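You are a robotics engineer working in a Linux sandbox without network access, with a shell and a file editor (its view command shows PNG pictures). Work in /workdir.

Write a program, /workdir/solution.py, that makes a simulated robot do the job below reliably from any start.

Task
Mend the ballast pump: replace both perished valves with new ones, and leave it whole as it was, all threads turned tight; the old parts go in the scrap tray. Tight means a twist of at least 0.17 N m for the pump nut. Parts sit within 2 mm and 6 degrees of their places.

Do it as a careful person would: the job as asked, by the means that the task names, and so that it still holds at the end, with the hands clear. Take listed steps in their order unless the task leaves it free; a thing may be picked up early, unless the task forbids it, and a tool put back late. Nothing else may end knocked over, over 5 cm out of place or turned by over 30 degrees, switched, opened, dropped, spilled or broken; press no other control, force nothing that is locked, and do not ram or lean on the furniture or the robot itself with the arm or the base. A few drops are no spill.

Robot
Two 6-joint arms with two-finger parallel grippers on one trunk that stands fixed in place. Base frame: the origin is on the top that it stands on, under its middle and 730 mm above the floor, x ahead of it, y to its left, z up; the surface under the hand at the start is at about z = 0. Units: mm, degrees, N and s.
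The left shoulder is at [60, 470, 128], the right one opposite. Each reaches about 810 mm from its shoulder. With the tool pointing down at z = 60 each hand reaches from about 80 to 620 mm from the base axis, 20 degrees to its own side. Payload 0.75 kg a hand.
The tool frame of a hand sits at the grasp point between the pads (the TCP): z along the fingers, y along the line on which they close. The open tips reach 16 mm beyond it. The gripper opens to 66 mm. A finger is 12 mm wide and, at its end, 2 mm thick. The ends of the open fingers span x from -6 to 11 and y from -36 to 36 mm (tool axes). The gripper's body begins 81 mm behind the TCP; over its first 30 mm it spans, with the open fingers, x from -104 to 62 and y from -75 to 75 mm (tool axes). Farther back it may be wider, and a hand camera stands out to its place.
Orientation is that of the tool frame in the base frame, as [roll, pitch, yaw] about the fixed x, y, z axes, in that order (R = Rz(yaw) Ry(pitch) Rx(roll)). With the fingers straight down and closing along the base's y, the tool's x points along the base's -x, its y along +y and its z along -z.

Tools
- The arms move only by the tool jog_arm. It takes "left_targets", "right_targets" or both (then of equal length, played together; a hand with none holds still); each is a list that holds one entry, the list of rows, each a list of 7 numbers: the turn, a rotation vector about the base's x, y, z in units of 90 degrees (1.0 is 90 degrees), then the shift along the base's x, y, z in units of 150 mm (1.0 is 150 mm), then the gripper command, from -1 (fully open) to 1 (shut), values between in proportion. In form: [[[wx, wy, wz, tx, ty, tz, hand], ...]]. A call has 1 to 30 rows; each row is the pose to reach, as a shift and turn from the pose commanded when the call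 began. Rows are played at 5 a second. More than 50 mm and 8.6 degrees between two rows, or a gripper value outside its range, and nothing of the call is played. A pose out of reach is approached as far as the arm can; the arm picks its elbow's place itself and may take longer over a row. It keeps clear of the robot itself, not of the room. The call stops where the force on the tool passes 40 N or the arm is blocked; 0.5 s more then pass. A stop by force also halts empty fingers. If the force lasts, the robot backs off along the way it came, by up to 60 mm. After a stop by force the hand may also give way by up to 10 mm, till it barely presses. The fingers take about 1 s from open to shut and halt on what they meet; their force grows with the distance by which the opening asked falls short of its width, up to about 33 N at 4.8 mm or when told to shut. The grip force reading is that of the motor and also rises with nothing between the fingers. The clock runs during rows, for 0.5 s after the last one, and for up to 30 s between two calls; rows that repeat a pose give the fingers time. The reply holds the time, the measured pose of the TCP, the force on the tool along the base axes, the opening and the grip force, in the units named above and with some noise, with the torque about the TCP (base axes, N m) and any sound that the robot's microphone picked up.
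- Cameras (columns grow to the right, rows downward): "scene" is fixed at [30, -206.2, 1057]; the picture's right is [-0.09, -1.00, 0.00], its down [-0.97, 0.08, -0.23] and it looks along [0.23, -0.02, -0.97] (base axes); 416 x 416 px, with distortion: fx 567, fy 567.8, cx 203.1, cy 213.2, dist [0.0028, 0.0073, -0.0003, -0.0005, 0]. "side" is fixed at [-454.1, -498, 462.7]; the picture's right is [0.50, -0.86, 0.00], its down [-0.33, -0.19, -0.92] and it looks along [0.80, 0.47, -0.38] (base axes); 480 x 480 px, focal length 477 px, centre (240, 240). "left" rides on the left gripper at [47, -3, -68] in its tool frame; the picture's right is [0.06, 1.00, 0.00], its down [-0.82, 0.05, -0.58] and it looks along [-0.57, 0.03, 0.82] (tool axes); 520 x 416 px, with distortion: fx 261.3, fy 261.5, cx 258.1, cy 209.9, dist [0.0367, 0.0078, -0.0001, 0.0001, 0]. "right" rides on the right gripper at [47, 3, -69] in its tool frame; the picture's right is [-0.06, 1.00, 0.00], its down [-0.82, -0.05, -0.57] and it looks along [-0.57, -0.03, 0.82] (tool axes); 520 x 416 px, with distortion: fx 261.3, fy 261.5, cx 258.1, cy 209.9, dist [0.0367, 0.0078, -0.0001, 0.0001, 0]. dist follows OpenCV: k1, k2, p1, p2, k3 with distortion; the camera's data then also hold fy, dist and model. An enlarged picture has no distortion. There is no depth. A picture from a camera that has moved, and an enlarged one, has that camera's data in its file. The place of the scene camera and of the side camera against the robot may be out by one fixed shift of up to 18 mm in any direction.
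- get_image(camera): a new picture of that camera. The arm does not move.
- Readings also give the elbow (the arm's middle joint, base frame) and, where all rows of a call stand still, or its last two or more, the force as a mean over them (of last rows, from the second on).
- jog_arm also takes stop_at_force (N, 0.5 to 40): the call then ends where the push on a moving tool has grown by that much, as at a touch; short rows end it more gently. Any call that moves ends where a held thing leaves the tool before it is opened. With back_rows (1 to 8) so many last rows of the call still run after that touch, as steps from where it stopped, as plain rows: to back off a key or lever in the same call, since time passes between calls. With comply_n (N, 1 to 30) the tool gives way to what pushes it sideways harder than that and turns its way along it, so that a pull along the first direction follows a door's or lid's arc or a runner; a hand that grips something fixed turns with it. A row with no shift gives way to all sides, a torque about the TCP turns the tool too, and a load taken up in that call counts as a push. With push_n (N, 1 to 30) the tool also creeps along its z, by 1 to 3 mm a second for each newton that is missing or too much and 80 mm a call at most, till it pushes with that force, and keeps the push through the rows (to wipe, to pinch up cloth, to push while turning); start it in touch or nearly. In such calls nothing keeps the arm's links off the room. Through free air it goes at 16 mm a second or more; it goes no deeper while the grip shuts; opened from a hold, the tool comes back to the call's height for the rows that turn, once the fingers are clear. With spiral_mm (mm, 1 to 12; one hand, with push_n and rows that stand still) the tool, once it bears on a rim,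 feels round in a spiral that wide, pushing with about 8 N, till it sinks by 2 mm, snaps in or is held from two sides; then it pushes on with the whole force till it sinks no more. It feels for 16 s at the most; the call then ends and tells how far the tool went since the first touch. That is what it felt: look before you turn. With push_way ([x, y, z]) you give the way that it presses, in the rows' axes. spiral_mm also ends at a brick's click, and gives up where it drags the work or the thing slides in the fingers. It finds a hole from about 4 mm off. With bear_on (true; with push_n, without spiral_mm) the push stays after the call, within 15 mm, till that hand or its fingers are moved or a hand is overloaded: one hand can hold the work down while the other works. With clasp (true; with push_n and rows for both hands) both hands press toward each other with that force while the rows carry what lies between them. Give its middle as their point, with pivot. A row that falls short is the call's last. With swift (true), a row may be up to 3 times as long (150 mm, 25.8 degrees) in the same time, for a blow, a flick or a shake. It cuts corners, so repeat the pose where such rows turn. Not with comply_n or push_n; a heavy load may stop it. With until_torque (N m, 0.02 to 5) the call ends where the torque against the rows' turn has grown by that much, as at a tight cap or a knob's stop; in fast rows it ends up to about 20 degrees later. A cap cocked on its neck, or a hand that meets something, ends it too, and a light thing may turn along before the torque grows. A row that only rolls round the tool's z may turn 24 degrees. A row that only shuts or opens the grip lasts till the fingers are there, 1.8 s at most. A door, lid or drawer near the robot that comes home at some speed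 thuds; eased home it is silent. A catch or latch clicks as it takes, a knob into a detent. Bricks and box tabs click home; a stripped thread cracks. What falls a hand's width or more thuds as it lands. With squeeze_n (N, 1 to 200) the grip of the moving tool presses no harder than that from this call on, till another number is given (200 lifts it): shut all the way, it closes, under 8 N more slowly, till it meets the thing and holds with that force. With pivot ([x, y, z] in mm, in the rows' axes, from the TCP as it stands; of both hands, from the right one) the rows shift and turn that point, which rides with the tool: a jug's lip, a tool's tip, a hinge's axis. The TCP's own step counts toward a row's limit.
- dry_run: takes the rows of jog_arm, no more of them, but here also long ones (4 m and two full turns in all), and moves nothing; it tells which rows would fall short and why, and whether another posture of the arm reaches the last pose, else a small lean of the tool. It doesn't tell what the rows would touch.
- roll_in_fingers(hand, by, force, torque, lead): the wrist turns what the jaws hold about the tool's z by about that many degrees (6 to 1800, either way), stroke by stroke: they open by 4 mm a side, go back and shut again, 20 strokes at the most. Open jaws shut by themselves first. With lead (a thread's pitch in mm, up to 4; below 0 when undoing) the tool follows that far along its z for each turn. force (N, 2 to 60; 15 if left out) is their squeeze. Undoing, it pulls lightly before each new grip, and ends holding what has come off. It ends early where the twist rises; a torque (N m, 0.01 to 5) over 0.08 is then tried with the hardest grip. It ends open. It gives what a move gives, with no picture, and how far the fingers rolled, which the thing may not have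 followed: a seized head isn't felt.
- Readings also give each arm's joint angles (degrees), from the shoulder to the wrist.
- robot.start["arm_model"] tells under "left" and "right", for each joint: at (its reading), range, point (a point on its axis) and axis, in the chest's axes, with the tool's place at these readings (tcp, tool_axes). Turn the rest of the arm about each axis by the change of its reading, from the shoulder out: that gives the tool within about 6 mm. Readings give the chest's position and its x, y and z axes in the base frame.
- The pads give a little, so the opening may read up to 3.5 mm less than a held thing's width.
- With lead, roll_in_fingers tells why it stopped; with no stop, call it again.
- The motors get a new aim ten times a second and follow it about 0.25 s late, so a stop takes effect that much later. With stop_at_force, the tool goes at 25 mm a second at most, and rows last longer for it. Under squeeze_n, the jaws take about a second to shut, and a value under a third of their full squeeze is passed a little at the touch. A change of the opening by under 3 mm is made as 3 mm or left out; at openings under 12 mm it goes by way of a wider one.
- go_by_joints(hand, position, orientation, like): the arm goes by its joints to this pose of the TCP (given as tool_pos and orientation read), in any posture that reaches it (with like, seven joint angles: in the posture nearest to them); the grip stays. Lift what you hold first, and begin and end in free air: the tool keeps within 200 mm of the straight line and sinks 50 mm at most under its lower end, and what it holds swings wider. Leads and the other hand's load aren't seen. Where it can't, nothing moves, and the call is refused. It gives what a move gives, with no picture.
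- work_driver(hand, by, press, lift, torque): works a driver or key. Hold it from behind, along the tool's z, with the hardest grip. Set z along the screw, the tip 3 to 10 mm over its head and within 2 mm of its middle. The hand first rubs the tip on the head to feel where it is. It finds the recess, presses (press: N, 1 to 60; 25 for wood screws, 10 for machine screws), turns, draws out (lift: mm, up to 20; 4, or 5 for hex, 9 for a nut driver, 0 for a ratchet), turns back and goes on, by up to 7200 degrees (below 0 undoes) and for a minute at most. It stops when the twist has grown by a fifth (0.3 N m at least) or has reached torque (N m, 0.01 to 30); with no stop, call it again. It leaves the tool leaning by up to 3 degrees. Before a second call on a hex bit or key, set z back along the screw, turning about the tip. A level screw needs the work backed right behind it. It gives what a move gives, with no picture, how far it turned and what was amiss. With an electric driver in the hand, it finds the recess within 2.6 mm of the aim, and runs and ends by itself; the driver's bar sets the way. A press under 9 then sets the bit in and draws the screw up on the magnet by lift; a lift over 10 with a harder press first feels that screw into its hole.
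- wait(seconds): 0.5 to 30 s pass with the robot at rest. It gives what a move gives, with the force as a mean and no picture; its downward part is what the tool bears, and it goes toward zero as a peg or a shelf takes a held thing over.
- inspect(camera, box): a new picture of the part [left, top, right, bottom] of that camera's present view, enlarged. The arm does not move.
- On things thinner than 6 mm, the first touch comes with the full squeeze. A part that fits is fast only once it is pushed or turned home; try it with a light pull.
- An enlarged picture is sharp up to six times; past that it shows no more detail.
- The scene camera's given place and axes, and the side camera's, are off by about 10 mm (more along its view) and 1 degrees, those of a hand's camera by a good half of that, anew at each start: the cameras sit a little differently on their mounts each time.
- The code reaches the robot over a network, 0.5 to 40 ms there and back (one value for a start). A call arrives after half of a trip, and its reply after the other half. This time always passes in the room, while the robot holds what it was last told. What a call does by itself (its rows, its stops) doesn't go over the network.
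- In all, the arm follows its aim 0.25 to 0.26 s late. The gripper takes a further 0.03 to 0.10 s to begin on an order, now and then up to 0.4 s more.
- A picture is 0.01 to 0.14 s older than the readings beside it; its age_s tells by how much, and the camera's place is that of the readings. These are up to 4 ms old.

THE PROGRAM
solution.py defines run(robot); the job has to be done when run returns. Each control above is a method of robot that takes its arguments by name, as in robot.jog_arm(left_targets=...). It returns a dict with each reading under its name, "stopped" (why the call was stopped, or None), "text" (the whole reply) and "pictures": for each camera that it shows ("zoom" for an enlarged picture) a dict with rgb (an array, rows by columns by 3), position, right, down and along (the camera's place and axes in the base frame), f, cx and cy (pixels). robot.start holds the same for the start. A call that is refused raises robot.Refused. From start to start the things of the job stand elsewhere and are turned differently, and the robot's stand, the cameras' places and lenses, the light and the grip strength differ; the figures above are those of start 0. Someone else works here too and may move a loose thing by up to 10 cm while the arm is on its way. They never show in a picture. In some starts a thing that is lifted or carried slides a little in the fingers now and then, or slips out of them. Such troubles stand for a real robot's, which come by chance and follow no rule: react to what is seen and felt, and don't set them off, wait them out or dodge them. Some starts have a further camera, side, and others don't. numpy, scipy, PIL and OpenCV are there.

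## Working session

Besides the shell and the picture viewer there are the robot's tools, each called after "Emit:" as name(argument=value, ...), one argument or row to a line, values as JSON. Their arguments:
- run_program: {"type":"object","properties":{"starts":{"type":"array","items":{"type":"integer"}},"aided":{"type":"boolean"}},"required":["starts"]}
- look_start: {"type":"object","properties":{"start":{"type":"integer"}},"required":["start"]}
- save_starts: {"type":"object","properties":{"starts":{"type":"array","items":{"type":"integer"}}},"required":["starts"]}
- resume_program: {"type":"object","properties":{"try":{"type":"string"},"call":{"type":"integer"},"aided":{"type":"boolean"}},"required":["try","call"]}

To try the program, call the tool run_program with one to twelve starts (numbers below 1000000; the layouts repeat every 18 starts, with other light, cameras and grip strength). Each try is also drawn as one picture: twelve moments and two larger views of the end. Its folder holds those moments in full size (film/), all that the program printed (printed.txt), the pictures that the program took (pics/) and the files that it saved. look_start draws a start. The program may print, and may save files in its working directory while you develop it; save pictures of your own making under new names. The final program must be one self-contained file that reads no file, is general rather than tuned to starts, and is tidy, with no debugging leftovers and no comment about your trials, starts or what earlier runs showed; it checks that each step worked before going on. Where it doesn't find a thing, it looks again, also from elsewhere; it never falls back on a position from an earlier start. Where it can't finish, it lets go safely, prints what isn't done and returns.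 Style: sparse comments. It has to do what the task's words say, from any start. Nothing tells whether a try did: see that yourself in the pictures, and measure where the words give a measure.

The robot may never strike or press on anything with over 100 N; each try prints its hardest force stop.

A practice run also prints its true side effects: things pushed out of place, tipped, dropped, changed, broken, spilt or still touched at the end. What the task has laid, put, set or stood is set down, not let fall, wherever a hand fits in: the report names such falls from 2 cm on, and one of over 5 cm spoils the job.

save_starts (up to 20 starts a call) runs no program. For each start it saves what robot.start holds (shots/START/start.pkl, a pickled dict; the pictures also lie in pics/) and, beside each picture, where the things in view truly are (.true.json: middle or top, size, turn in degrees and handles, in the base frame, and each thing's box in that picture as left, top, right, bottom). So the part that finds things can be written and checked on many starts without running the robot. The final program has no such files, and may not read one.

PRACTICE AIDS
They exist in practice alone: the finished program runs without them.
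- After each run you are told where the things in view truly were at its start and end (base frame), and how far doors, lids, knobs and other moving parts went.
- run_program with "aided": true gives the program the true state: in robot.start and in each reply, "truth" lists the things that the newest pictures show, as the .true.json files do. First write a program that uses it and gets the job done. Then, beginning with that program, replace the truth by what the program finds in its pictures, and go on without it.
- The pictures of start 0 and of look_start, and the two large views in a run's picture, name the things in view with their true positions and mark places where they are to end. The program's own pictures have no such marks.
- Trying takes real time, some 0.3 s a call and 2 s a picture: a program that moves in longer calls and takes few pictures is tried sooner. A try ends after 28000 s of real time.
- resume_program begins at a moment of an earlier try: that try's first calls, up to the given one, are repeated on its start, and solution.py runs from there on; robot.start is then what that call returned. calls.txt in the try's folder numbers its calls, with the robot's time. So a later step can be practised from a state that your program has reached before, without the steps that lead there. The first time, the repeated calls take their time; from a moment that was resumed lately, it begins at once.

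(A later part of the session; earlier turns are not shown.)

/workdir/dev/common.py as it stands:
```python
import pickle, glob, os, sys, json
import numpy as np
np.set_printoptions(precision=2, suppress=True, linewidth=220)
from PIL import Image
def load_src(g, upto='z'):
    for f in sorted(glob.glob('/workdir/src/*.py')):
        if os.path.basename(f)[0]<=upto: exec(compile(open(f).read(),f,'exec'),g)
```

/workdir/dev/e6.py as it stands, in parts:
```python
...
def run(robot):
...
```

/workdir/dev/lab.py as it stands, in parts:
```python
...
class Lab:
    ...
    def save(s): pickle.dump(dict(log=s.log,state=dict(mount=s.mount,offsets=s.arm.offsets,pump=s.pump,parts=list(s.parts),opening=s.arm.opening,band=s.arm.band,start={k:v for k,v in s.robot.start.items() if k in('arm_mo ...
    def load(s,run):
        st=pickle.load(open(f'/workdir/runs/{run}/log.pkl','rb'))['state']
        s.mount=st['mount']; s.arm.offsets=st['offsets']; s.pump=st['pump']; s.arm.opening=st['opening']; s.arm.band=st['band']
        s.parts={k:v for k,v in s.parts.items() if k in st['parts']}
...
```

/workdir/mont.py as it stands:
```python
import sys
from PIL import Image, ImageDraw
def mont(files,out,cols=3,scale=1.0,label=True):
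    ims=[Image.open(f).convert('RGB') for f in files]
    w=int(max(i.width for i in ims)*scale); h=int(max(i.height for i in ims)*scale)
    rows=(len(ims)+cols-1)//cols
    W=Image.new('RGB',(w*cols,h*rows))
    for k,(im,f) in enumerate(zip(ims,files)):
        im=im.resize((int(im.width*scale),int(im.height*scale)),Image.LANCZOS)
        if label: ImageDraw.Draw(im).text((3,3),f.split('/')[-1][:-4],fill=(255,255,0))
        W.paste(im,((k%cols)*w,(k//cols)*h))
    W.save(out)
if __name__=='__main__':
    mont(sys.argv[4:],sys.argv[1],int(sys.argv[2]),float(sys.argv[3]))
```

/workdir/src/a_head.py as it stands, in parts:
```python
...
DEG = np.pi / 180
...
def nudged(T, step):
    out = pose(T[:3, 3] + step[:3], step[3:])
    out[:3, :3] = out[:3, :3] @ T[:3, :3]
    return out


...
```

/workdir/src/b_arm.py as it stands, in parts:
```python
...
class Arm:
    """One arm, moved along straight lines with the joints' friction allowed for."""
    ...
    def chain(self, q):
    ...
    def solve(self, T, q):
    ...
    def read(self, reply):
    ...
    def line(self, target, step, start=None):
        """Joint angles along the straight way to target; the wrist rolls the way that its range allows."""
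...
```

Emit:
run_program(
  starts=[12,15,14],
  aided=true,
)

```text
start 12: the program ran to its end; ended at 421 s after 275 calls; force stops 0; side effects: none; picture: runs/010_start12/film.png
truly, at the start (base frame, mm): new valve middle [190.0, -140.0, 12.0], turned -37.0 degrees; new valve middle [216.0, -46.0, 12.0], turned -177.0 degrees; valve plate middle [320.0, -100.0, 52.0], turned -90.0 degrees; pump head middle [311.0, -100.0, 70.0], turned -90.0 degrees; clamp bar middle [320.0, -100.0, 86.0], turned -90.0 degrees; pump nut middle [320.0, -55.0, 96.0], turned -90.0 degrees; pump nut middle [320.0, -145.0, 96.0], turned -90.0 degrees; scrap tray top [351.0, -317.0, 4.0], turned 67.0 degrees; large gear middle [340.0, 446.0, 38.0], turned -90.0 degrees; large gear middle [340.0, 524.0, 38.0], turned -90.0 degrees; gear holder middle [340.0, 485.0, 10.0], turned -90.0 degrees; scrap tray middle [351.0, -317.0, 11.0], turned -113.0 degrees; bar rest middle [460.0, 310.0, 7.0], turned -90.0 degrees; bearing bar middle [460.0, 290.0, 17.0], turned -90.0 degrees; bronze bush middle [235.0, 350.0, 8.0], turned -90.0 degrees; leaflet middle [639.0, 320.0, 133.0], turned -90.0 degrees
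truly, at the end (base frame, mm): new valve middle [190.0, -140.0, 12.0], turned -37.0 degrees; new valve middle [216.0, -46.0, 12.0], turned -177.0 degrees; valve plate middle [118.0, -96.0, 7.0], turned -120.0 degrees; pump head middle [221.0, -264.0, 11.0], turned 179.0 degrees; clamp bar middle [104.0, -245.0, 5.0], turned -90.0 degrees; pump nut middle [165.0, -15.0, 7.0], turned 120.0 degrees; pump nut middle [45.0, -195.0, 7.0], turned 78.0 degrees; perished valve middle [320.0, -83.0, 50.0], turned -90.0 degrees; perished valve middle [320.0, -117.0, 50.0], turned -90.0 degrees; scrap tray top [351.0, -317.0, 4.0], turned 67.0 degrees; large gear middle [340.0, 446.0, 38.0], turned -90.0 degrees; large gear middle [340.0, 524.0, 38.0], turned -90.0 degrees; gearbox nut middle [307.0, 95.0, 7.0], turned -90.0 degrees; drive joint middle [375.0, 95.0, 15.0], turned -90.0 degrees; gear holder middle [340.0, 485.0, 10.0], turned -90.0 degrees; gearbox nut middle [245.0, 95.0, 7.0], turned -90.0 degrees
z 17.124470541149606 18 [ 0.3 -0.6  4.9]
park z 16.662052192871187 15 [-3.1 -2.3 20.3]
at p [ 0.03  2.79 79.87] tilt [ 0.3  -0.07] yaw -90.0 F [0.5 0.2 3. ] M [-0.21  0.17  0.  ] w 57.7 0.0 t 328.5 
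grip p [ 0.24  2.62 79.67] tilt [ 0.35 -0.07] yaw -89.9 F [-0.2 -0.5  8.9] M [-0.29 -0.02 -0.04] w 41.3 32.5 t 330.0 
up p [-0.05  3.09 86.47] tilt [-0.23 -0.35] yaw -89.9 F [-0.2 -0.6 -5.1] M [ 0.13 -0.14 -0.01] w 41.3 33.1 t 331.6 
up p [-0.13  3.09 97.09] tilt [-0.38 -0.45] yaw -90.1 F [-0.1 -0.5 -5.2] M [ 0.16 -0.18  0.03] w 41.3 32.7 t 333.3 
up p [  0.29   2.83 110.35] tilt [0.06 0.07] yaw -90.0 F [ 0.1  0.7 -6.5] M [ 0.15 -0.07  0.02] w 41.3 32.9 t 335.1 
up p [ -0.09   3.29 119.82] tilt [ 0.08 -0.05] yaw -90.0 F [ 0.2 -1.3 -5.7] M [ 0.15 -0.07  0.02] w 41.3 32.6 t 336.6 
up p [  0.03   4.16 130.29] tilt [0.14 0.18] yaw -90.0 F [-0.1 -0.8 -5.1] M [ 0.18 -0.16 -0.02] w 41.3 32.8 t 338.1 
up p [  0.36   3.51 140.4 ] tilt [0.12 0.12] yaw -89.9 F [-0.4 -0.8 -6. ] M [ 0.2  -0.16 -0.03] w 41.3 33.2 t 339.7 
up p [  0.36   3.06 150.22] tilt [0.13 0.14] yaw -90.0 F [ 0.3 -0.2 -5.7] M [ 0.15 -0.21  0.02] w 41.3 32.6 t 341.2 
park z 24.971625331085335 25 [1.  2.  2.9]
park z 20.956145482950802 21 [ 1.5  1.4 12.2]
park z 20.756677754229855 18 [-0.2 -0.5 21.6]
at p [-0.01  3.01 63.44] tilt [-0.1  -0.17] yaw -89.7 F [-1.2 -1.1  2.8] M [ 0.02  0.   -0.01] w 58.1 0.0 t 371.1 
grip p [ 0.3   2.72 63.23] tilt [-0.   -0.22] yaw -89.7 F [ 3.5  4.6 13. ] M [-0.55  0.34  0.02] w 41.3 32.6 t 372.6 
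up p [-0.09  2.64 67.36] tilt [-0.34 -0.54] yaw -89.8 F [ 0.5 -0.3 -5. ] M [ 0.2  -0.2   0.11] w 41.3 32.8 t 374.2 
up p [ 0.11  2.8  84.82] tilt [-0.15 -0.08] yaw -90.2 F [ 1.3  0.  -5. ] M [ 0.2  -0.15  0.06] w 41.3 32.7 t 376.1 
up p [-0.06  3.17 94.18] tilt [-0.1   0.17] yaw -90.1 F [ 0.3 -0.7 -5.2] M [ 0.17 -0.18  0.03] w 41.3 32.7 t 377.7 
up p [  0.28   3.64 104.66] tilt [0.18 0.18] yaw -90.1 F [ 1.8  0.6 -4.9] M [ 0.18 -0.1   0.02] w 41.3 32.5 t 379.2 
up p [  0.3    3.61 115.55] tilt [0.23 0.1 ] yaw -90.1 F [ 0.5 -0.7 -5.3] M [ 0.25 -0.13  0.04] w 41.3 32.6 t 380.7 
up p [ -0.58   3.37 124.38] tilt [-0.18  0.03] yaw -90.0 F [ 0.7  0.3 -6. ] M [ 0.15 -0.13  0.03] w 41.3 32.7 t 382.3 
up p [  0.32   3.23 133.56] tilt [-0.03  0.05] yaw -90.1 F [-0.8 -0.3 -5.3] M [ 0.21 -0.1   0.02] w 41.3 32.8 t 383.8 
park z 23.405167659137476 23 [-0.5  1.6  2.7]
park z 18.440137415859198 19 [0.2 1.3 2.5]
park z 17.428040487329127 16 [-1.2 -9.1  6.9]

start 15: the program ran to its end; ended at 266 s after 146 calls; force stops 0; side effects: pump nut is still touched; picture: runs/010_start15/film.png
truly, at the start (base frame, mm): new valve middle [166.0, -310.0, 12.0], turned 33.0 degrees; new valve middle [155.0, -146.0, 12.0], turned -2.0 degrees; valve plate middle [320.0, -150.0, 52.0], turned -90.0 degrees; pump head middle [312.0, -150.0, 70.0], turned -90.0 degrees; clamp bar middle [320.0, -150.0, 86.0], turned -90.0 degrees; pump nut middle [320.0, -105.0, 96.0], turned -90.0 degrees; pump nut middle [320.0, -195.0, 96.0], turned -90.0 degrees; scrap tray top [311.0, -301.0, 4.0], turned -17.0 degrees; large gear middle [340.0, 474.0, 38.0], turned -90.0 degrees; large gear middle [340.0, 396.0, 38.0], turned -90.0 degrees; gear holder middle [340.0, 435.0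, 10.0], turned -90.0 degrees; scrap tray middle [311.0, -301.0, 11.0], turned 163.0 degrees; bar rest middle [460.0, 260.0, 7.0], turned -90.0 degrees; bearing bar middle [460.0, 240.0, 17.0], turned -90.0 degrees; bronze bush middle [235.0, 300.0, 8.0], turned -90.0 degrees; leaflet middle [639.0, 270.0, 133.0], turned -90.0 degrees
truly, at the end (base frame, mm): new valve middle [166.0, -310.0, 12.0], turned 33.0 degrees; new valve middle [155.0, -146.0, 12.0], turned -2.0 degrees; valve plate middle [320.0, -150.0, 52.0], turned -90.0 degrees; pump head middle [312.0, -150.0, 70.0], turned -90.0 degrees; clamp bar middle [320.0, -150.0, 86.0], turned -90.0 degrees; pump nut middle [320.0, -105.0, 102.0], turned -160.0 degrees; pump nut middle [322.0, -10.0, 7.0], turned -179.0 degrees; scrap tray top [311.0, -301.0, 4.0], turned -17.0 degrees; gearbox nut middle [307.0, 45.0, 7.0], turned -90.0 degrees; drive joint middle [375.0, 45.0, 15.0], turned -90.0 degrees; gearbox nut middle [245.0, 45.0, 7.0], turned -90.0 degrees; drive joint middle [430.0, 45.0, 15.0], turned -90.0 degrees; scrap tray middle [311.0, -301.0, 11.0], turned 163.0 degrees; large gear middle [340.0, 474.0, 38.0], turned -90.0 degrees; large gear middle [340.0, 396.0, 38.0], turned -90.0 degrees; gear holder middle [340.0, 435.0, 10.0], turned -90.0 degrees
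t 173.8 
rolled -318 p [  0.13  45.03 112.7 ] tilt [ 0.34 -0.17] yaw 35.1 F [ 4.9  2.7 -0.1] M [ 0.09  0.15 -0.05] w 22.9 33.3 t 178.8 
[([320.0, -105.0, 99.0], 144.0, 0), ([322.0, -10.0, 7.0], -179.0, 0)]
ready p [  1.47  44.2  110.17] tilt [-0.14 -0.13] yaw 75.8 F [ 2.1  2.1 -0.6] M [ 0.18 -0.06  0.  ] w 33.9 0.1 t 186.1 
rolled -319 p [  0.2   45.02 111.19] tilt [-0.06 -0.31] yaw 35.1 F [ 4.3  4.4 -0.9] M [-0.01 -0.09 -0.08] w 23.0 33.1 t 191.3 
[([320.0, -105.0, 100.0], 101.0, 0), ([322.0, -10.0, 7.0], -179.0, 0)]
ready p [  0.13  45.01 113.76] tilt [-0.25 -0.27] yaw 75.9 F [ 2.8  2.8 -0.5] M [ 0.06 -0.06  0.03] w 34.1 0.0 t 196.4 
rolled -319 p [ -0.22  44.77 114.46] tilt [-0.09 -0.25] yaw 35.2 F [2.5 4.5 0.5] M [-0.08  0.02 -0.02] w 23.0 33.2 t 201.4 
[([320.0, -105.0, 101.0], 60.0, 0), ([322.0, -10.0, 7.0], -179.0, 0)]
ready p [  1.1   44.35 112.38] tilt [ 0.19 -0.04] yaw 75.9 F [3.4 4.4 0. ] M [ 0.13 -0.04 -0.01] w 33.9 0.2 t 208.8 
rolled -319 p [ -0.33  44.55 113.22] tilt [0.08 0.44] yaw 35.2 F [ 0.4  0.8 -4.2] M [ 0.35 -0.24 -0.04] w 23.0 32.9 t 213.8 
[([320.0, -105.0, 102.0], 19.0, 0), ([322.0, -10.0, 7.0], -179.0, 0)]
ready p [  0.31  45.73 111.65] tilt [-0.19 -0.3 ] yaw 75.5 F [ 0.4  0.4 -2.8] M [0.01 0.06 0.01] w 33.9 0.1 t 221.1 
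rolled -320 p [  0.64  45.73 113.  ] tilt [-0.14 -0.53] yaw 35.6 F [2.5 2.6 0.2] M [-0.15  0.07  0.  ] w 23.0 32.9 t 226.4 
[([320.0, -105.0, 103.0], -21.0, 1), ([322.0, -10.0, 7.0], -179.0, 0)]
ready p [  0.87  44.08 112.86] tilt [-0.14 -0.19] yaw 75.7 F [ 0.4  0.  -4.8] M [ 0.14 -0.07 -0.01] w 34.1 0.1 t 233.7 
rolled -319 p [  3.94  44.88 119.98] tilt [ 0.51 -0.18] yaw 34.6 F [3.5 4.  0.1] M [ 0.11 -0.01 -0.01] w 23.2 32.8 t 238.7 
[([324.0, -105.0, 109.0], -63.0, 1), ([322.0, -10.0, 7.0], -179.0, 0)]
pull p [ -0.99  46.09 121.22] tilt [-0.22 -0.04] yaw 35.1 F [ 6.2  7.1 -0.4] M [-0.03 -0.06  0.06] w 23.2 33.5 t 240.0 
ready p [ -0.87  45.76 118.02] tilt [0.19 0.38] yaw 76.0 F [ 0.3  2.2 -2.3] M [ 0.15 -0.07 -0.05] w 34.2 0.0 t 248.7 
rolled -318 p [  0.15  45.51 122.17] tilt [ 1.13 -0.39] yaw 35.2 F [4.6 7.  1.2] M [-0.16  0.06 -0.04] w 23.2 32.9 t 253.7 
[([320.0, -105.0, 106.0], -106.0, 1), ([322.0, -10.0, 7.0], -179.0, 0)]
pull p [ -0.44  45.05 122.42] tilt [0.01 0.18] yaw 35.2 F [ 1.4  2.1 -2.9] M [-0.1  -0.02  0.03] w 23.2 32.7 t 254.9 
ready p [  0.05  44.75 117.54] tilt [-0.16 -0.13] yaw 75.6 F [4.9 7.3 0.3] M [-0.03  0.13  0.04] w 34.2 0.1 t 262.4 
TROUBLE stop

start 14: the program crashed; ended at 16 s after 14 calls; force stops 0; side effects: none; picture: runs/010_start14/film.png
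truly, at the start (base frame, mm): new valve middle [150.0, -49.0, 12.0], turned -178.0 degrees; new valve middle [322.0, -277.0, 12.0], turned -178.0 degrees; valve plate middle [220.0, -100.0, 52.0], turned -90.0 degrees; pump head middle [212.0, -100.0, 70.0], turned -90.0 degrees; clamp bar middle [220.0, -100.0, 86.0], turned -90.0 degrees; pump nut middle [220.0, -55.0, 96.0], turned -90.0 degrees; pump nut middle [220.0, -145.0, 96.0], turned -90.0 degrees; scrap tray top [240.0, -296.0, 4.0], turned 79.0 degrees; large gear middle [240.0, 446.0, 38.0], turned -90.0 degrees; large gear middle [240.0, 524.0, 38.0], turned -90.0 degrees; gear holder middle [240.0, 485.0, 10.0], turned -90.0 degrees; leaflet middle [467.0, -282.0, 133.0], turned -87.0 degrees; scrap tray middle [240.0, -296.0, 11.0], turned -101.0 degrees; bearing bar middle [360.0, 290.0, 17.0], turned -90.0 degrees; beacon mast middle [272.0, -607.0, 31.0], turned -90.0 degrees; bar rest middle [360.0, 310.0, 7.0], turned -90.0 degrees
truly, at the end (base frame, mm): new valve middle [150.0, -49.0, 12.0], turned -178.0 degrees; new valve middle [322.0, -277.0, 12.0], turned -178.0 degrees; valve plate middle [220.0, -100.0, 52.0], turned -90.0 degrees; pump head middle [212.0, -100.0, 70.0], turned -90.0 degrees; clamp bar middle [220.0, -100.0, 86.0], turned -90.0 degrees; pump nut middle [220.0, -55.0, 96.0], turned -90.0 degrees; pump nut middle [220.0, -145.0, 96.0], turned -90.0 degrees; scrap tray top [240.0, -296.0, 4.0], turned 79.0 degrees; gearbox nut middle [207.0, 95.0, 7.0], turned -90.0 degrees; drive joint middle [275.0, 95.0, 15.0], turned -90.0 degrees; gearbox nut middle [145.0, 95.0, 7.0], turned -90.0 degrees; drive joint middle [330.0, 95.0, 15.0], turned -90.0 degrees;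 scrap tray middle [240.0, -296.0, 11.0], turned -101.0 degrees; large gear middle [240.0, 446.0, 38.0], turned -90.0 degrees; large gear middle [240.0, 524.0, 38.0], turned -90.0 degrees; gear holder middle [240.0, 485.0, 10.0], turned -90.0 degrees
mount [ 11.78  -3.32 -11.58   0.02  -0.19   0.55] 0.9583333333333334
spot 26.674408907629743 85.0 -180.0 -90









































Traceback (most recent call last):
  File "solution.py", line 734, in run
    P=dict(head=spot(s,((-52,58),(-40,40)),21,58),plate=spot(s,((-52,58),(-32,32)),19,58),bar=spot(s,((-52,58),(-20,20)),18,36),n0=spot(s,((-13,13),(-22,22)),20,40),n1=spot(s,((-13,13),(-22,22)),20,40))
                                                        ~~~~^^^^^^^^^^^^^^^^^^^^^^^^^^^^^
  File "solution.py", line 695, in spot
    sc=np.minimum(c[ok],h+5)-.02*np.linalg.norm(xy[ok]-s.pump[:3,3],axis=1); k=sc.argmax(); best.append((sc[k],*xy[ok][k][:2],yaw))
                                                                               ~~~~~~~~~^^
ValueError: attempt to get argmax of an empty sequence
```

```bash
cd /workdir && ls runs/010_start12/pics | wc -l && python3 - <<'E'
import pickle,numpy as np
from PIL import Image
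L=pickle.load(open('runs/010_start12/log.pkl','rb'))['log']
print([(i,l['tag']) for i,l in enumerate(L)])
import os; os.makedirs('/tmp/p',exist_ok=True)
for i,l in enumerate(L): Image.fromarray(np.asarray(l['pic']['rgb'],np.uint8)).save(f'/tmp/p/{i:02d}.png')
print([t for t in L[-2]['truth'] if 'valve' in t['name']])
E
N=$(ls /tmp/p | wc -l); python3 mont.py /tmp/m.png 4 0.9 $(ls /tmp/p/*.png | tail -17 | head -12)
```

```text
120
[(0, 'f'), (1, 'f'), (2, 'f'), (3, 'c0'), (4, 'c'), (5, 'c'), (6, 'c'), (7, 'over'), (8, 'off'), (9, 'held'), (10, 'parked'), (11, 'over'), (12, 'off'), (13, 'held'), (14, 'parked'), (15, 'over'), (16, 'zoom'), (17, 'near'), (18, 'at'), (19, 'grip'), (20, 'up'), (21, 'held'), (22, 'parked'), (23, 'over'), (24, 'zoom'), (25, 'near'), (26, 'at'), (27, 'grip'), (28, 'up'), (29, 'held'), (30, 'parked'), (31, 'over'), (32, 'zoom'), (33, 'near'), (34, 'at'), (35, 'grip'), (36, 'up'), (37, 'held'), (38, 'parked'), (39, 'bare'), (40, 'zoom'), (41, 'bare'), (42, 'zoom'), (43, 'bare'), (44, 'zoom'), (45, 'bare'), (46, 'zoom'), (47, 'bare'), (48, 'zoom'), (49, 'bare'), (50, 'zoom'), (51, 'bare'), (52, 'zoom'), (53, 'bare'), (54, 'zoom'), (55, 'scene')]
[{'name': 'new valve', 'centre': [190.0, -140.0, 12.0], 'size': [16.0, 16.0, 23.0], 'yaw': -37.0, 'tilt': 0, 'foot_top_z': [0.0, 23.0]}, {'name': 'new valve', 'centre': [216.0, -46.0, 12.0], 'size': [16.0, 16.0, 23.0], 'yaw': -177.0, 'tilt': 0, 'foot_top_z': [0.0, 23.0]}, {'name': 'valve plate', 'centre': [118.0, -96.0, 7.0], 'size': [110.0, 42.0, 14.0], 'yaw': -120.0, 'tilt': 0, 'foot_top_z': [0.0, 14.0]}, {'name': 'perished valve', 'centre': [320.0, -83.0, 50.0], 'size': [16.0, 16.0, 23.0], 'yaw': -90.0, 'tilt': 0, 'foot_top_z': [38.0, 61.0]}, {'name': 'perished valve', 'centre': [320.0, -117.0, 50.0], 'size':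 [16.0, 16.0, 23.0], 'yaw': -90.0, 'tilt': 0, 'foot_top_z': [38.0, 61.0]}]
```

View /tmp/m.png

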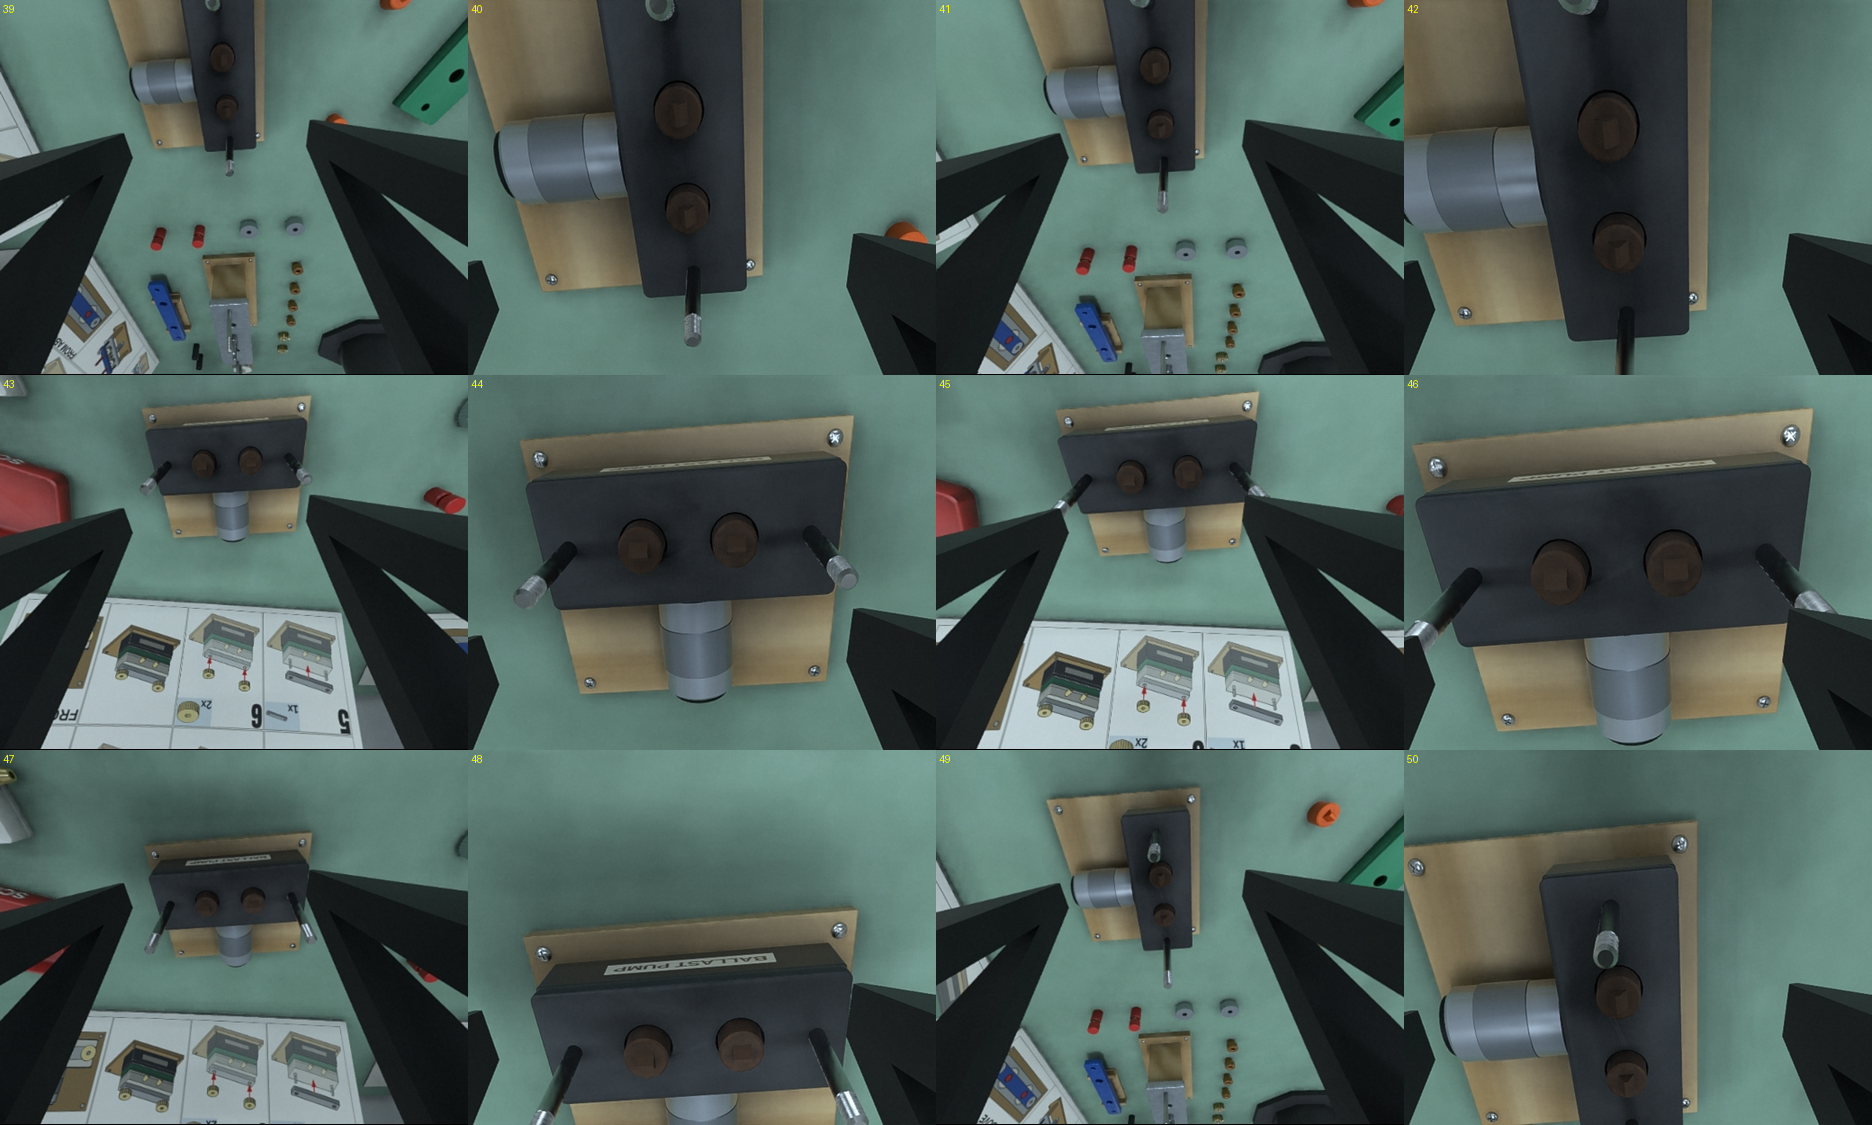

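```bash
cd /workdir && python3 mont.py /tmp/m.png 4 0.9 /tmp/p/{07,08,09,10,15,19,20,22,23,27,28,30,31,35,36,38}.png
```

```text
(no output)
```

View /tmp/m.png

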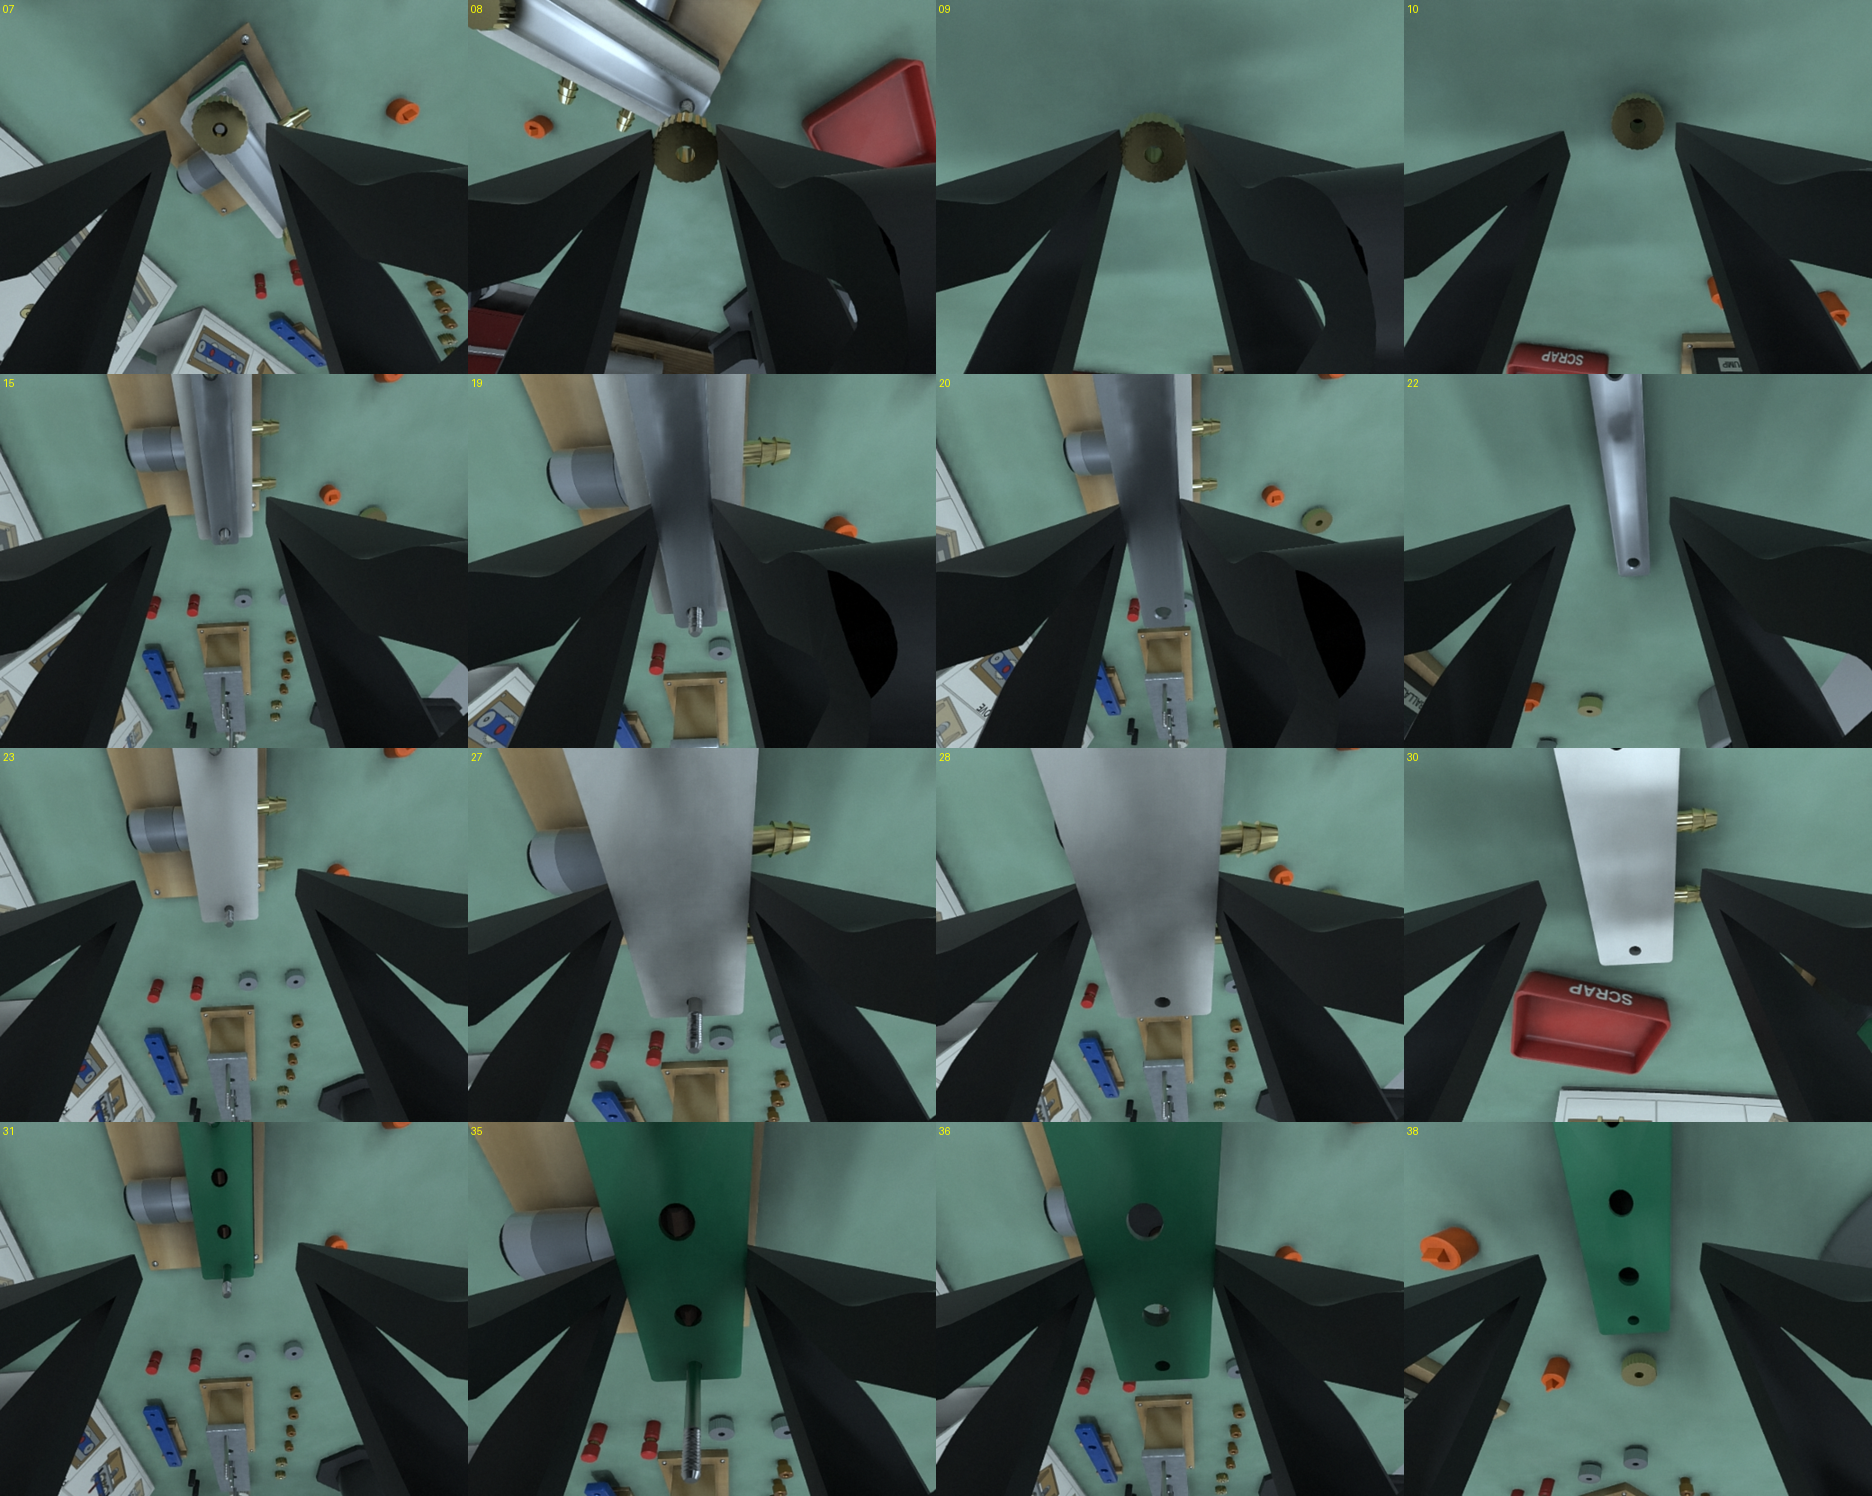

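```bash
cd /workdir && cat > dev/an4.py <<'E'
import sys; sys.path.insert(0,'/workdir/dev')
from common import *
load_src(globals(),'d')
def track(run):
    calls=pickle.load(open(f'/workdir/runs/{run}/calls.pkl','rb'))
    n=run.split('start')[1]
    class R: start=pickle.load(open(f'/workdir/shots/{n}/start.pkl','rb'))
    a=Arm(R,'right'); C=a.chain(a.q)[0]; qc=a.q.copy(); out=[]
    for name,k,r in calls:
        if name!='jog_arm': continue
        rows=np.array(k['right_targets'][0]); C0=C
        for row in rows:
            C=nudged(C0,np.r_[row[3:6]*150,row[:3]*90*DEG]); qc=a.solve(C,qc)
        a.read(r)
        if r['stopped']: qc=a.q.copy(); C=a.chain(qc)[0]
        out.append((r['time'],qc.copy(),a.q.copy(),a.width,a.force,bool(r['stopped']),len(rows)))
    return a,out
if __name__=='__main__':
    a,out=track(sys.argv[1]); lo,hi=map(float,sys.argv[2:4])
    for p,c in zip(out,out[1:]):
        if lo<=c[0]<=hi: print('%6.1f'%c[0],c[6],'dC',(c[1]-p[1])[:5]/DEG,'dq',(c[2]-p[2])[:5]/DEG,'lag',(c[2]-c[1])/DEG,'z %.1f w %.0f'%(a.chain(c[2])[0][2,3],c[3]),c[4],'STOP'*c[5])
E
python3 dev/an4.py 010_start15 205 270 | cut -c1-200
```

```text
 206.5 16 dC [-0.26  0.27 -0.4   0.64  0.55] dq [ 0.01 -0.   -0.23  0.16  0.45] lag [ 0.36  1.56 -0.69 -0.67  1.42  0.3 ] z 117.8 w 34 [ 0.5  2.2 -0.2] 
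 207.6 3 dC [-0.36 -0.03  0.51  0.33 -1.22] dq [-0.47 -0.01  0.12  0.53 -1.09] lag [ 0.25  1.58 -1.09 -0.47  1.55  0.34] z 117.4 w 34 [2.7 4.1 2.8] 
 208.8 3 dC [ 0.4  -0.03  0.39 -0.42  0.45] dq [ 0.32 -0.01  0.57 -0.6  -0.12] lag [ 0.17  1.6  -0.9  -0.65  0.98  0.42] z 114.5 w 34 [3.4 4.4 0. ] 
 210.1 3 dC [-0.  0. -0.  0.  0.] dq [ 0.15 -0.05  0.04  0.07  0.16] lag [ 0.32  1.55 -0.87 -0.58  1.14  0.48] z 114.7 w 23 [ 3.4  5.  -0.1] 
 213.8 16 dC [ 0.1  -0.21  0.14 -0.26 -0.18] dq [-0.15 -0.33  0.38  0.28 -0.53] lag [ 0.07  1.42 -0.62 -0.03  0.79  0.57] z 115.4 w 23 [ 0.4  0.8 -4.2] 
 215.1 3 dC [ 0. -0.  0. -0.  0.] dq [ 0.02 -0.03  0.02  0.02  0.23] lag [ 0.1   1.39 -0.6  -0.01  1.02  0.24] z 115.5 w 34 [1.  1.2 0.3] 
 218.8 16 dC [-0.06 -0.01  0.02  0.17 -0.03] dq [ 0.07 -0.04  0.23 -0.46  0.27] lag [ 0.23  1.37 -0.39 -0.65  1.32  0.42] z 114.6 w 34 [-3.3 -4.7 -3.1] 
 220.0 3 dC [ 0.01  2.1  -1.4   0.28  0.3 ] dq [ 0.01  0.9  -0.98  0.24 -0.01] lag [ 0.24  0.16  0.03 -0.69  1.02  0.52] z 112.6 w 34 [-4.7 -7.6 -0.4] 
 221.1 3 dC [-0.01 -1.73  0.04  0.04  0.28] dq [ 0.    0.01 -0.24  0.02  0.4 ] lag [ 0.24  1.89 -0.25 -0.72  1.14  0.64] z 113.8 w 34 [ 0.4  0.4 -2.8] 
 222.6 3 dC [ 0. -0.  0. -0. -0.] dq [ 0.01 -0.04  0.02  0.05 -0.  ] lag [ 0.25  1.86 -0.23 -0.67  1.14  0.64] z 114.0 w 23 [ 0.2 -0.4 -1.6] 
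 226.4 16 dC [ 0.3  -0.14  0.02 -0.74 -0.03] dq [ 0.04  0.11 -0.39 -0.26  0.46] lag [-0.01  2.1  -0.64 -0.19  1.64  0.21] z 115.1 w 23 [2.5 2.6 0.2] 
 227.7 3 dC [ 0. -0.  0.  0. -0.] dq [ 0.05 -0.04  0.02  0.03 -0.18] lag [ 0.04  2.06 -0.62 -0.17  1.45  0.17] z 115.3 w 34 [ 3.3  4.3 -0.4] 
 231.4 16 dC [-0.28  0.17 -0.25  0.68  0.35] dq [ 0.   -0.03 -0.35  0.17  0.24] lag [ 0.32  1.86 -0.72 -0.67  1.35  0.55] z 117.3 w 34 [ 4.2  6.3 -0.3] 
 232.5 3 dC [-0.42 -0.54  1.17  0.04 -0.66] dq [-0.16 -0.04  1.02 -0.   -0.57] lag [ 0.58  2.37 -0.87 -0.71  1.44  0.61] z 112.4 w 34 [5.5 9.  0. ] 
 233.7 3 dC [-0.   -0.52 -0.75  0.04  0.3 ] dq [-0.13 -0.29 -0.05  0.04 -0.01] lag [ 0.45  2.6  -0.17 -0.71  1.13  0.53] z 115.0 w 34 [ 0.4  0.  -4.8] 
 235.0 3 dC [0. 0. 0. 0. 0.] dq [-0.06 -0.1  -0.02  0.36  0.01] lag [ 0.39  2.5  -0.19 -0.35  1.14  0.35] z 115.9 w 23 [ 2.   3.5 -0.5] 
 238.7 16 dC [ 0.43  0.08 -0.32 -1.05  0.42] dq [ 0.04 -0.05 -1.16 -0.94  0.92] lag [ 0.    2.38 -1.02 -0.24  1.65  0.52] z 122.1 w 23 [3.5 4.  0.1] 
 240.0 4 dC [ 0.33 -0.51 -0.    0.54  0.69] dq [ 0.3  -0.21  0.08  0.69  0.45] lag [-0.02  2.68 -0.94 -0.08  1.4  -0.03] z 123.4 w 23 [ 6.2  7.1 -0.4] 
 241.3 4 dC [-0.3   1.8   1.48 -0.19 -1.45] dq [-0.09 -0.01  1.22 -0.18 -1.32] lag [ 0.19  0.87 -1.21 -0.07  1.54  0.26] z 117.2 w 23 [2.1 3.4 2.3] 
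 242.7 3 dC [ 0.  0. -0. -0.  0.] dq [-0.14  0.02  0.09  0.02 -0.01] lag [ 0.04  0.89 -1.11 -0.04  1.52  0.03] z 116.6 w 34 [0.4 2.  1.2] 
 246.4 16 dC [-0.34  0.24 -0.34  0.82  0.49] dq [-0.14  0.34 -0.06  0.31  0.38] lag [ 0.24  0.99 -0.83 -0.55  1.42 -0.08] z 114.3 w 34 [2.4 3.8 2.4] 
 247.6 3 dC [ 0.56 -1.93 -1.   -0.31 -0.19] dq [ 0.44 -0.22 -0.52 -0.22 -0.11] lag [ 0.12  2.71 -0.35 -0.45  1.5   0.28] z 118.6 w 34 [ 0.3 -0.1 -3.9] 
 248.7 3 dC [-0.31 -0.05  0.59 -0.05 -0.06] dq [-0.06 -0.4   0.31  0.   -0.29] lag [ 0.36  2.35 -0.64 -0.4   1.26  0.33] z 120.2 w 34 [ 0.3  2.2 -2.3] 
 250.0 3 dC [-0.  0.  0.  0.  0.] dq [-0.09 -0.06 -0.04 -0.09  0.22] lag [ 0.28  2.3  -0.67 -0.49  1.48  0.3 ] z 120.8 w 23 [1.7 2.2 0.3] 
 253.7 16 dC [ 0.57 -0.01 -0.19 -1.39  0.24] dq [ 0.51 -0.01 -0.67 -1.2   0.65] lag [ 0.21  2.3  -1.15 -0.3   1.89  0.57] z 124.2 w 23 [4.6 7.  1.2] 
 254.9 3 dC [-0.54 -0.   -0.98  1.41  0.95] dq [-0.53 -0.03 -0.01  1.29  0.21] lag [ 0.23  2.27 -0.18 -0.43  1.15  0.51] z 124.6 w 23 [ 1.4  2.1 -2.9] 
 256.2 4 dC [ 0.    1.7   1.1  -0.3  -1.03] dq [-0.03 -0.01  0.34 -0.09 -0.58] lag [ 0.19  0.56 -0.95 -0.22  1.6   0.5 ] z 123.0 w 23 [-1.  -0.9  0.1] 
 257.5 3 dC [-0. -0.  0.  0. -0.] dq [-0.01  0.01  0.04  0.08 -0.01] lag [ 0.18  0.57 -0.91 -0.14  1.59  0.43] z 122.7 w 34 [-0.7 -0.8  0.6] 
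 261.2 16 dC [-0.32  0.28 -0.41  0.76  0.57] dq [-0.13  0.5  -0.41  0.4   0.43] lag [ 0.37  0.79 -0.9  -0.51  1.45  0.06] z 120.9 w 34 [0.6 2.1 2.8] 
 262.4 3 dC [ 0.43 -1.78  0.47 -0.45 -0.55] dq [ 0.12 -0.02  0.26 -0.39 -0.2 ] lag [ 0.05  2.55 -1.1  -0.45  1.8   0.44] z 119.7 w 34 [4.9 7.3 0.3] 
 263.7 3 dC [-0. -0.  0.  0.  0.] dq [ 0.01 -0.08  0.21  0.01 -0.3 ] lag [ 0.06  2.47 -0.9  -0.45  1.5   0.49] z 119.3 w 23 [7.5 7.5 0.4] 
 265.9 16 dC [ 1.06  2.47 -1.09  1.54  3.45] dq [ 1.    0.   -0.2   1.99  1.94] lag [0. 0. 0. 0. 0. 0.] z 120.6 w 0 [-2.3 -1.7 -1.7] STOP
```

```bash
cd /workdir && cat > dev/plot.py <<'E'
import cv2, numpy as np
def plot(panels,path,W=1500,H=170):
    ims=[]
    for title,series,(lo,hi) in panels:
        im=np.full((H,W,3),255,np.uint8); xs=np.concatenate([np.array(s[0],float) for s in series]); x0,x1=xs.min(),xs.max()
        Y=lambda v:int(H-1-(v-lo)/(hi-lo)*(H-1))
        st=10**np.floor(np.log10((hi-lo)/2.1))
        for v in np.arange(np.ceil(lo/st)*st,hi,st): cv2.line(im,(0,Y(v)),(W,Y(v)),(200,200,200) if abs(v)>1e-9 else (90,90,90),1); cv2.putText(im,'%g'%round(v,3),(2,Y(v)),0,.35,(0,0,0))
        for x,y,c in series:
            for a,b in zip(x,y): cv2.circle(im,(int(30+(a-x0)/(x1-x0+1e-9)*(W-40)),Y(b)),2,c,-1)
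        cv2.putText(im,title+' x %.0f..%.0f'%(x0,x1),(60,14),0,.5,(0,0,0)); im[-1]=0; ims.append(im)
    cv2.imwrite(path,np.vstack(ims))
E
cat > dev/an5.py <<'E'
from an4 import *
from plot import plot
P=[]
for run in sys.argv[1:]:
    a,out=track(run); t=np.array([o[0] for o in out]); qc=np.array([o[1] for o in out])/DEG; q=np.array([o[2] for o in out])/DEG
    dq=np.r_[np.zeros((1,6)),np.diff(q,axis=0)]
    for j in range(5):
        S=[(t[m],(q-qc)[m,j],c) for m,c in((abs(dq[:,j])<=.15,(180,180,180)),(dq[:,j]>.15,(0,0,255)),(dq[:,j]<-.15,(255,0,0)))]
        P.append((run+' J%d'%(j+1),S,(-3,3) if j==1 else (-2,2)))
plot(P,'/tmp/m.png',H=130)
E
cd dev && python3 an5.py 010_start12 010_start15
```

```text
(no output)
```

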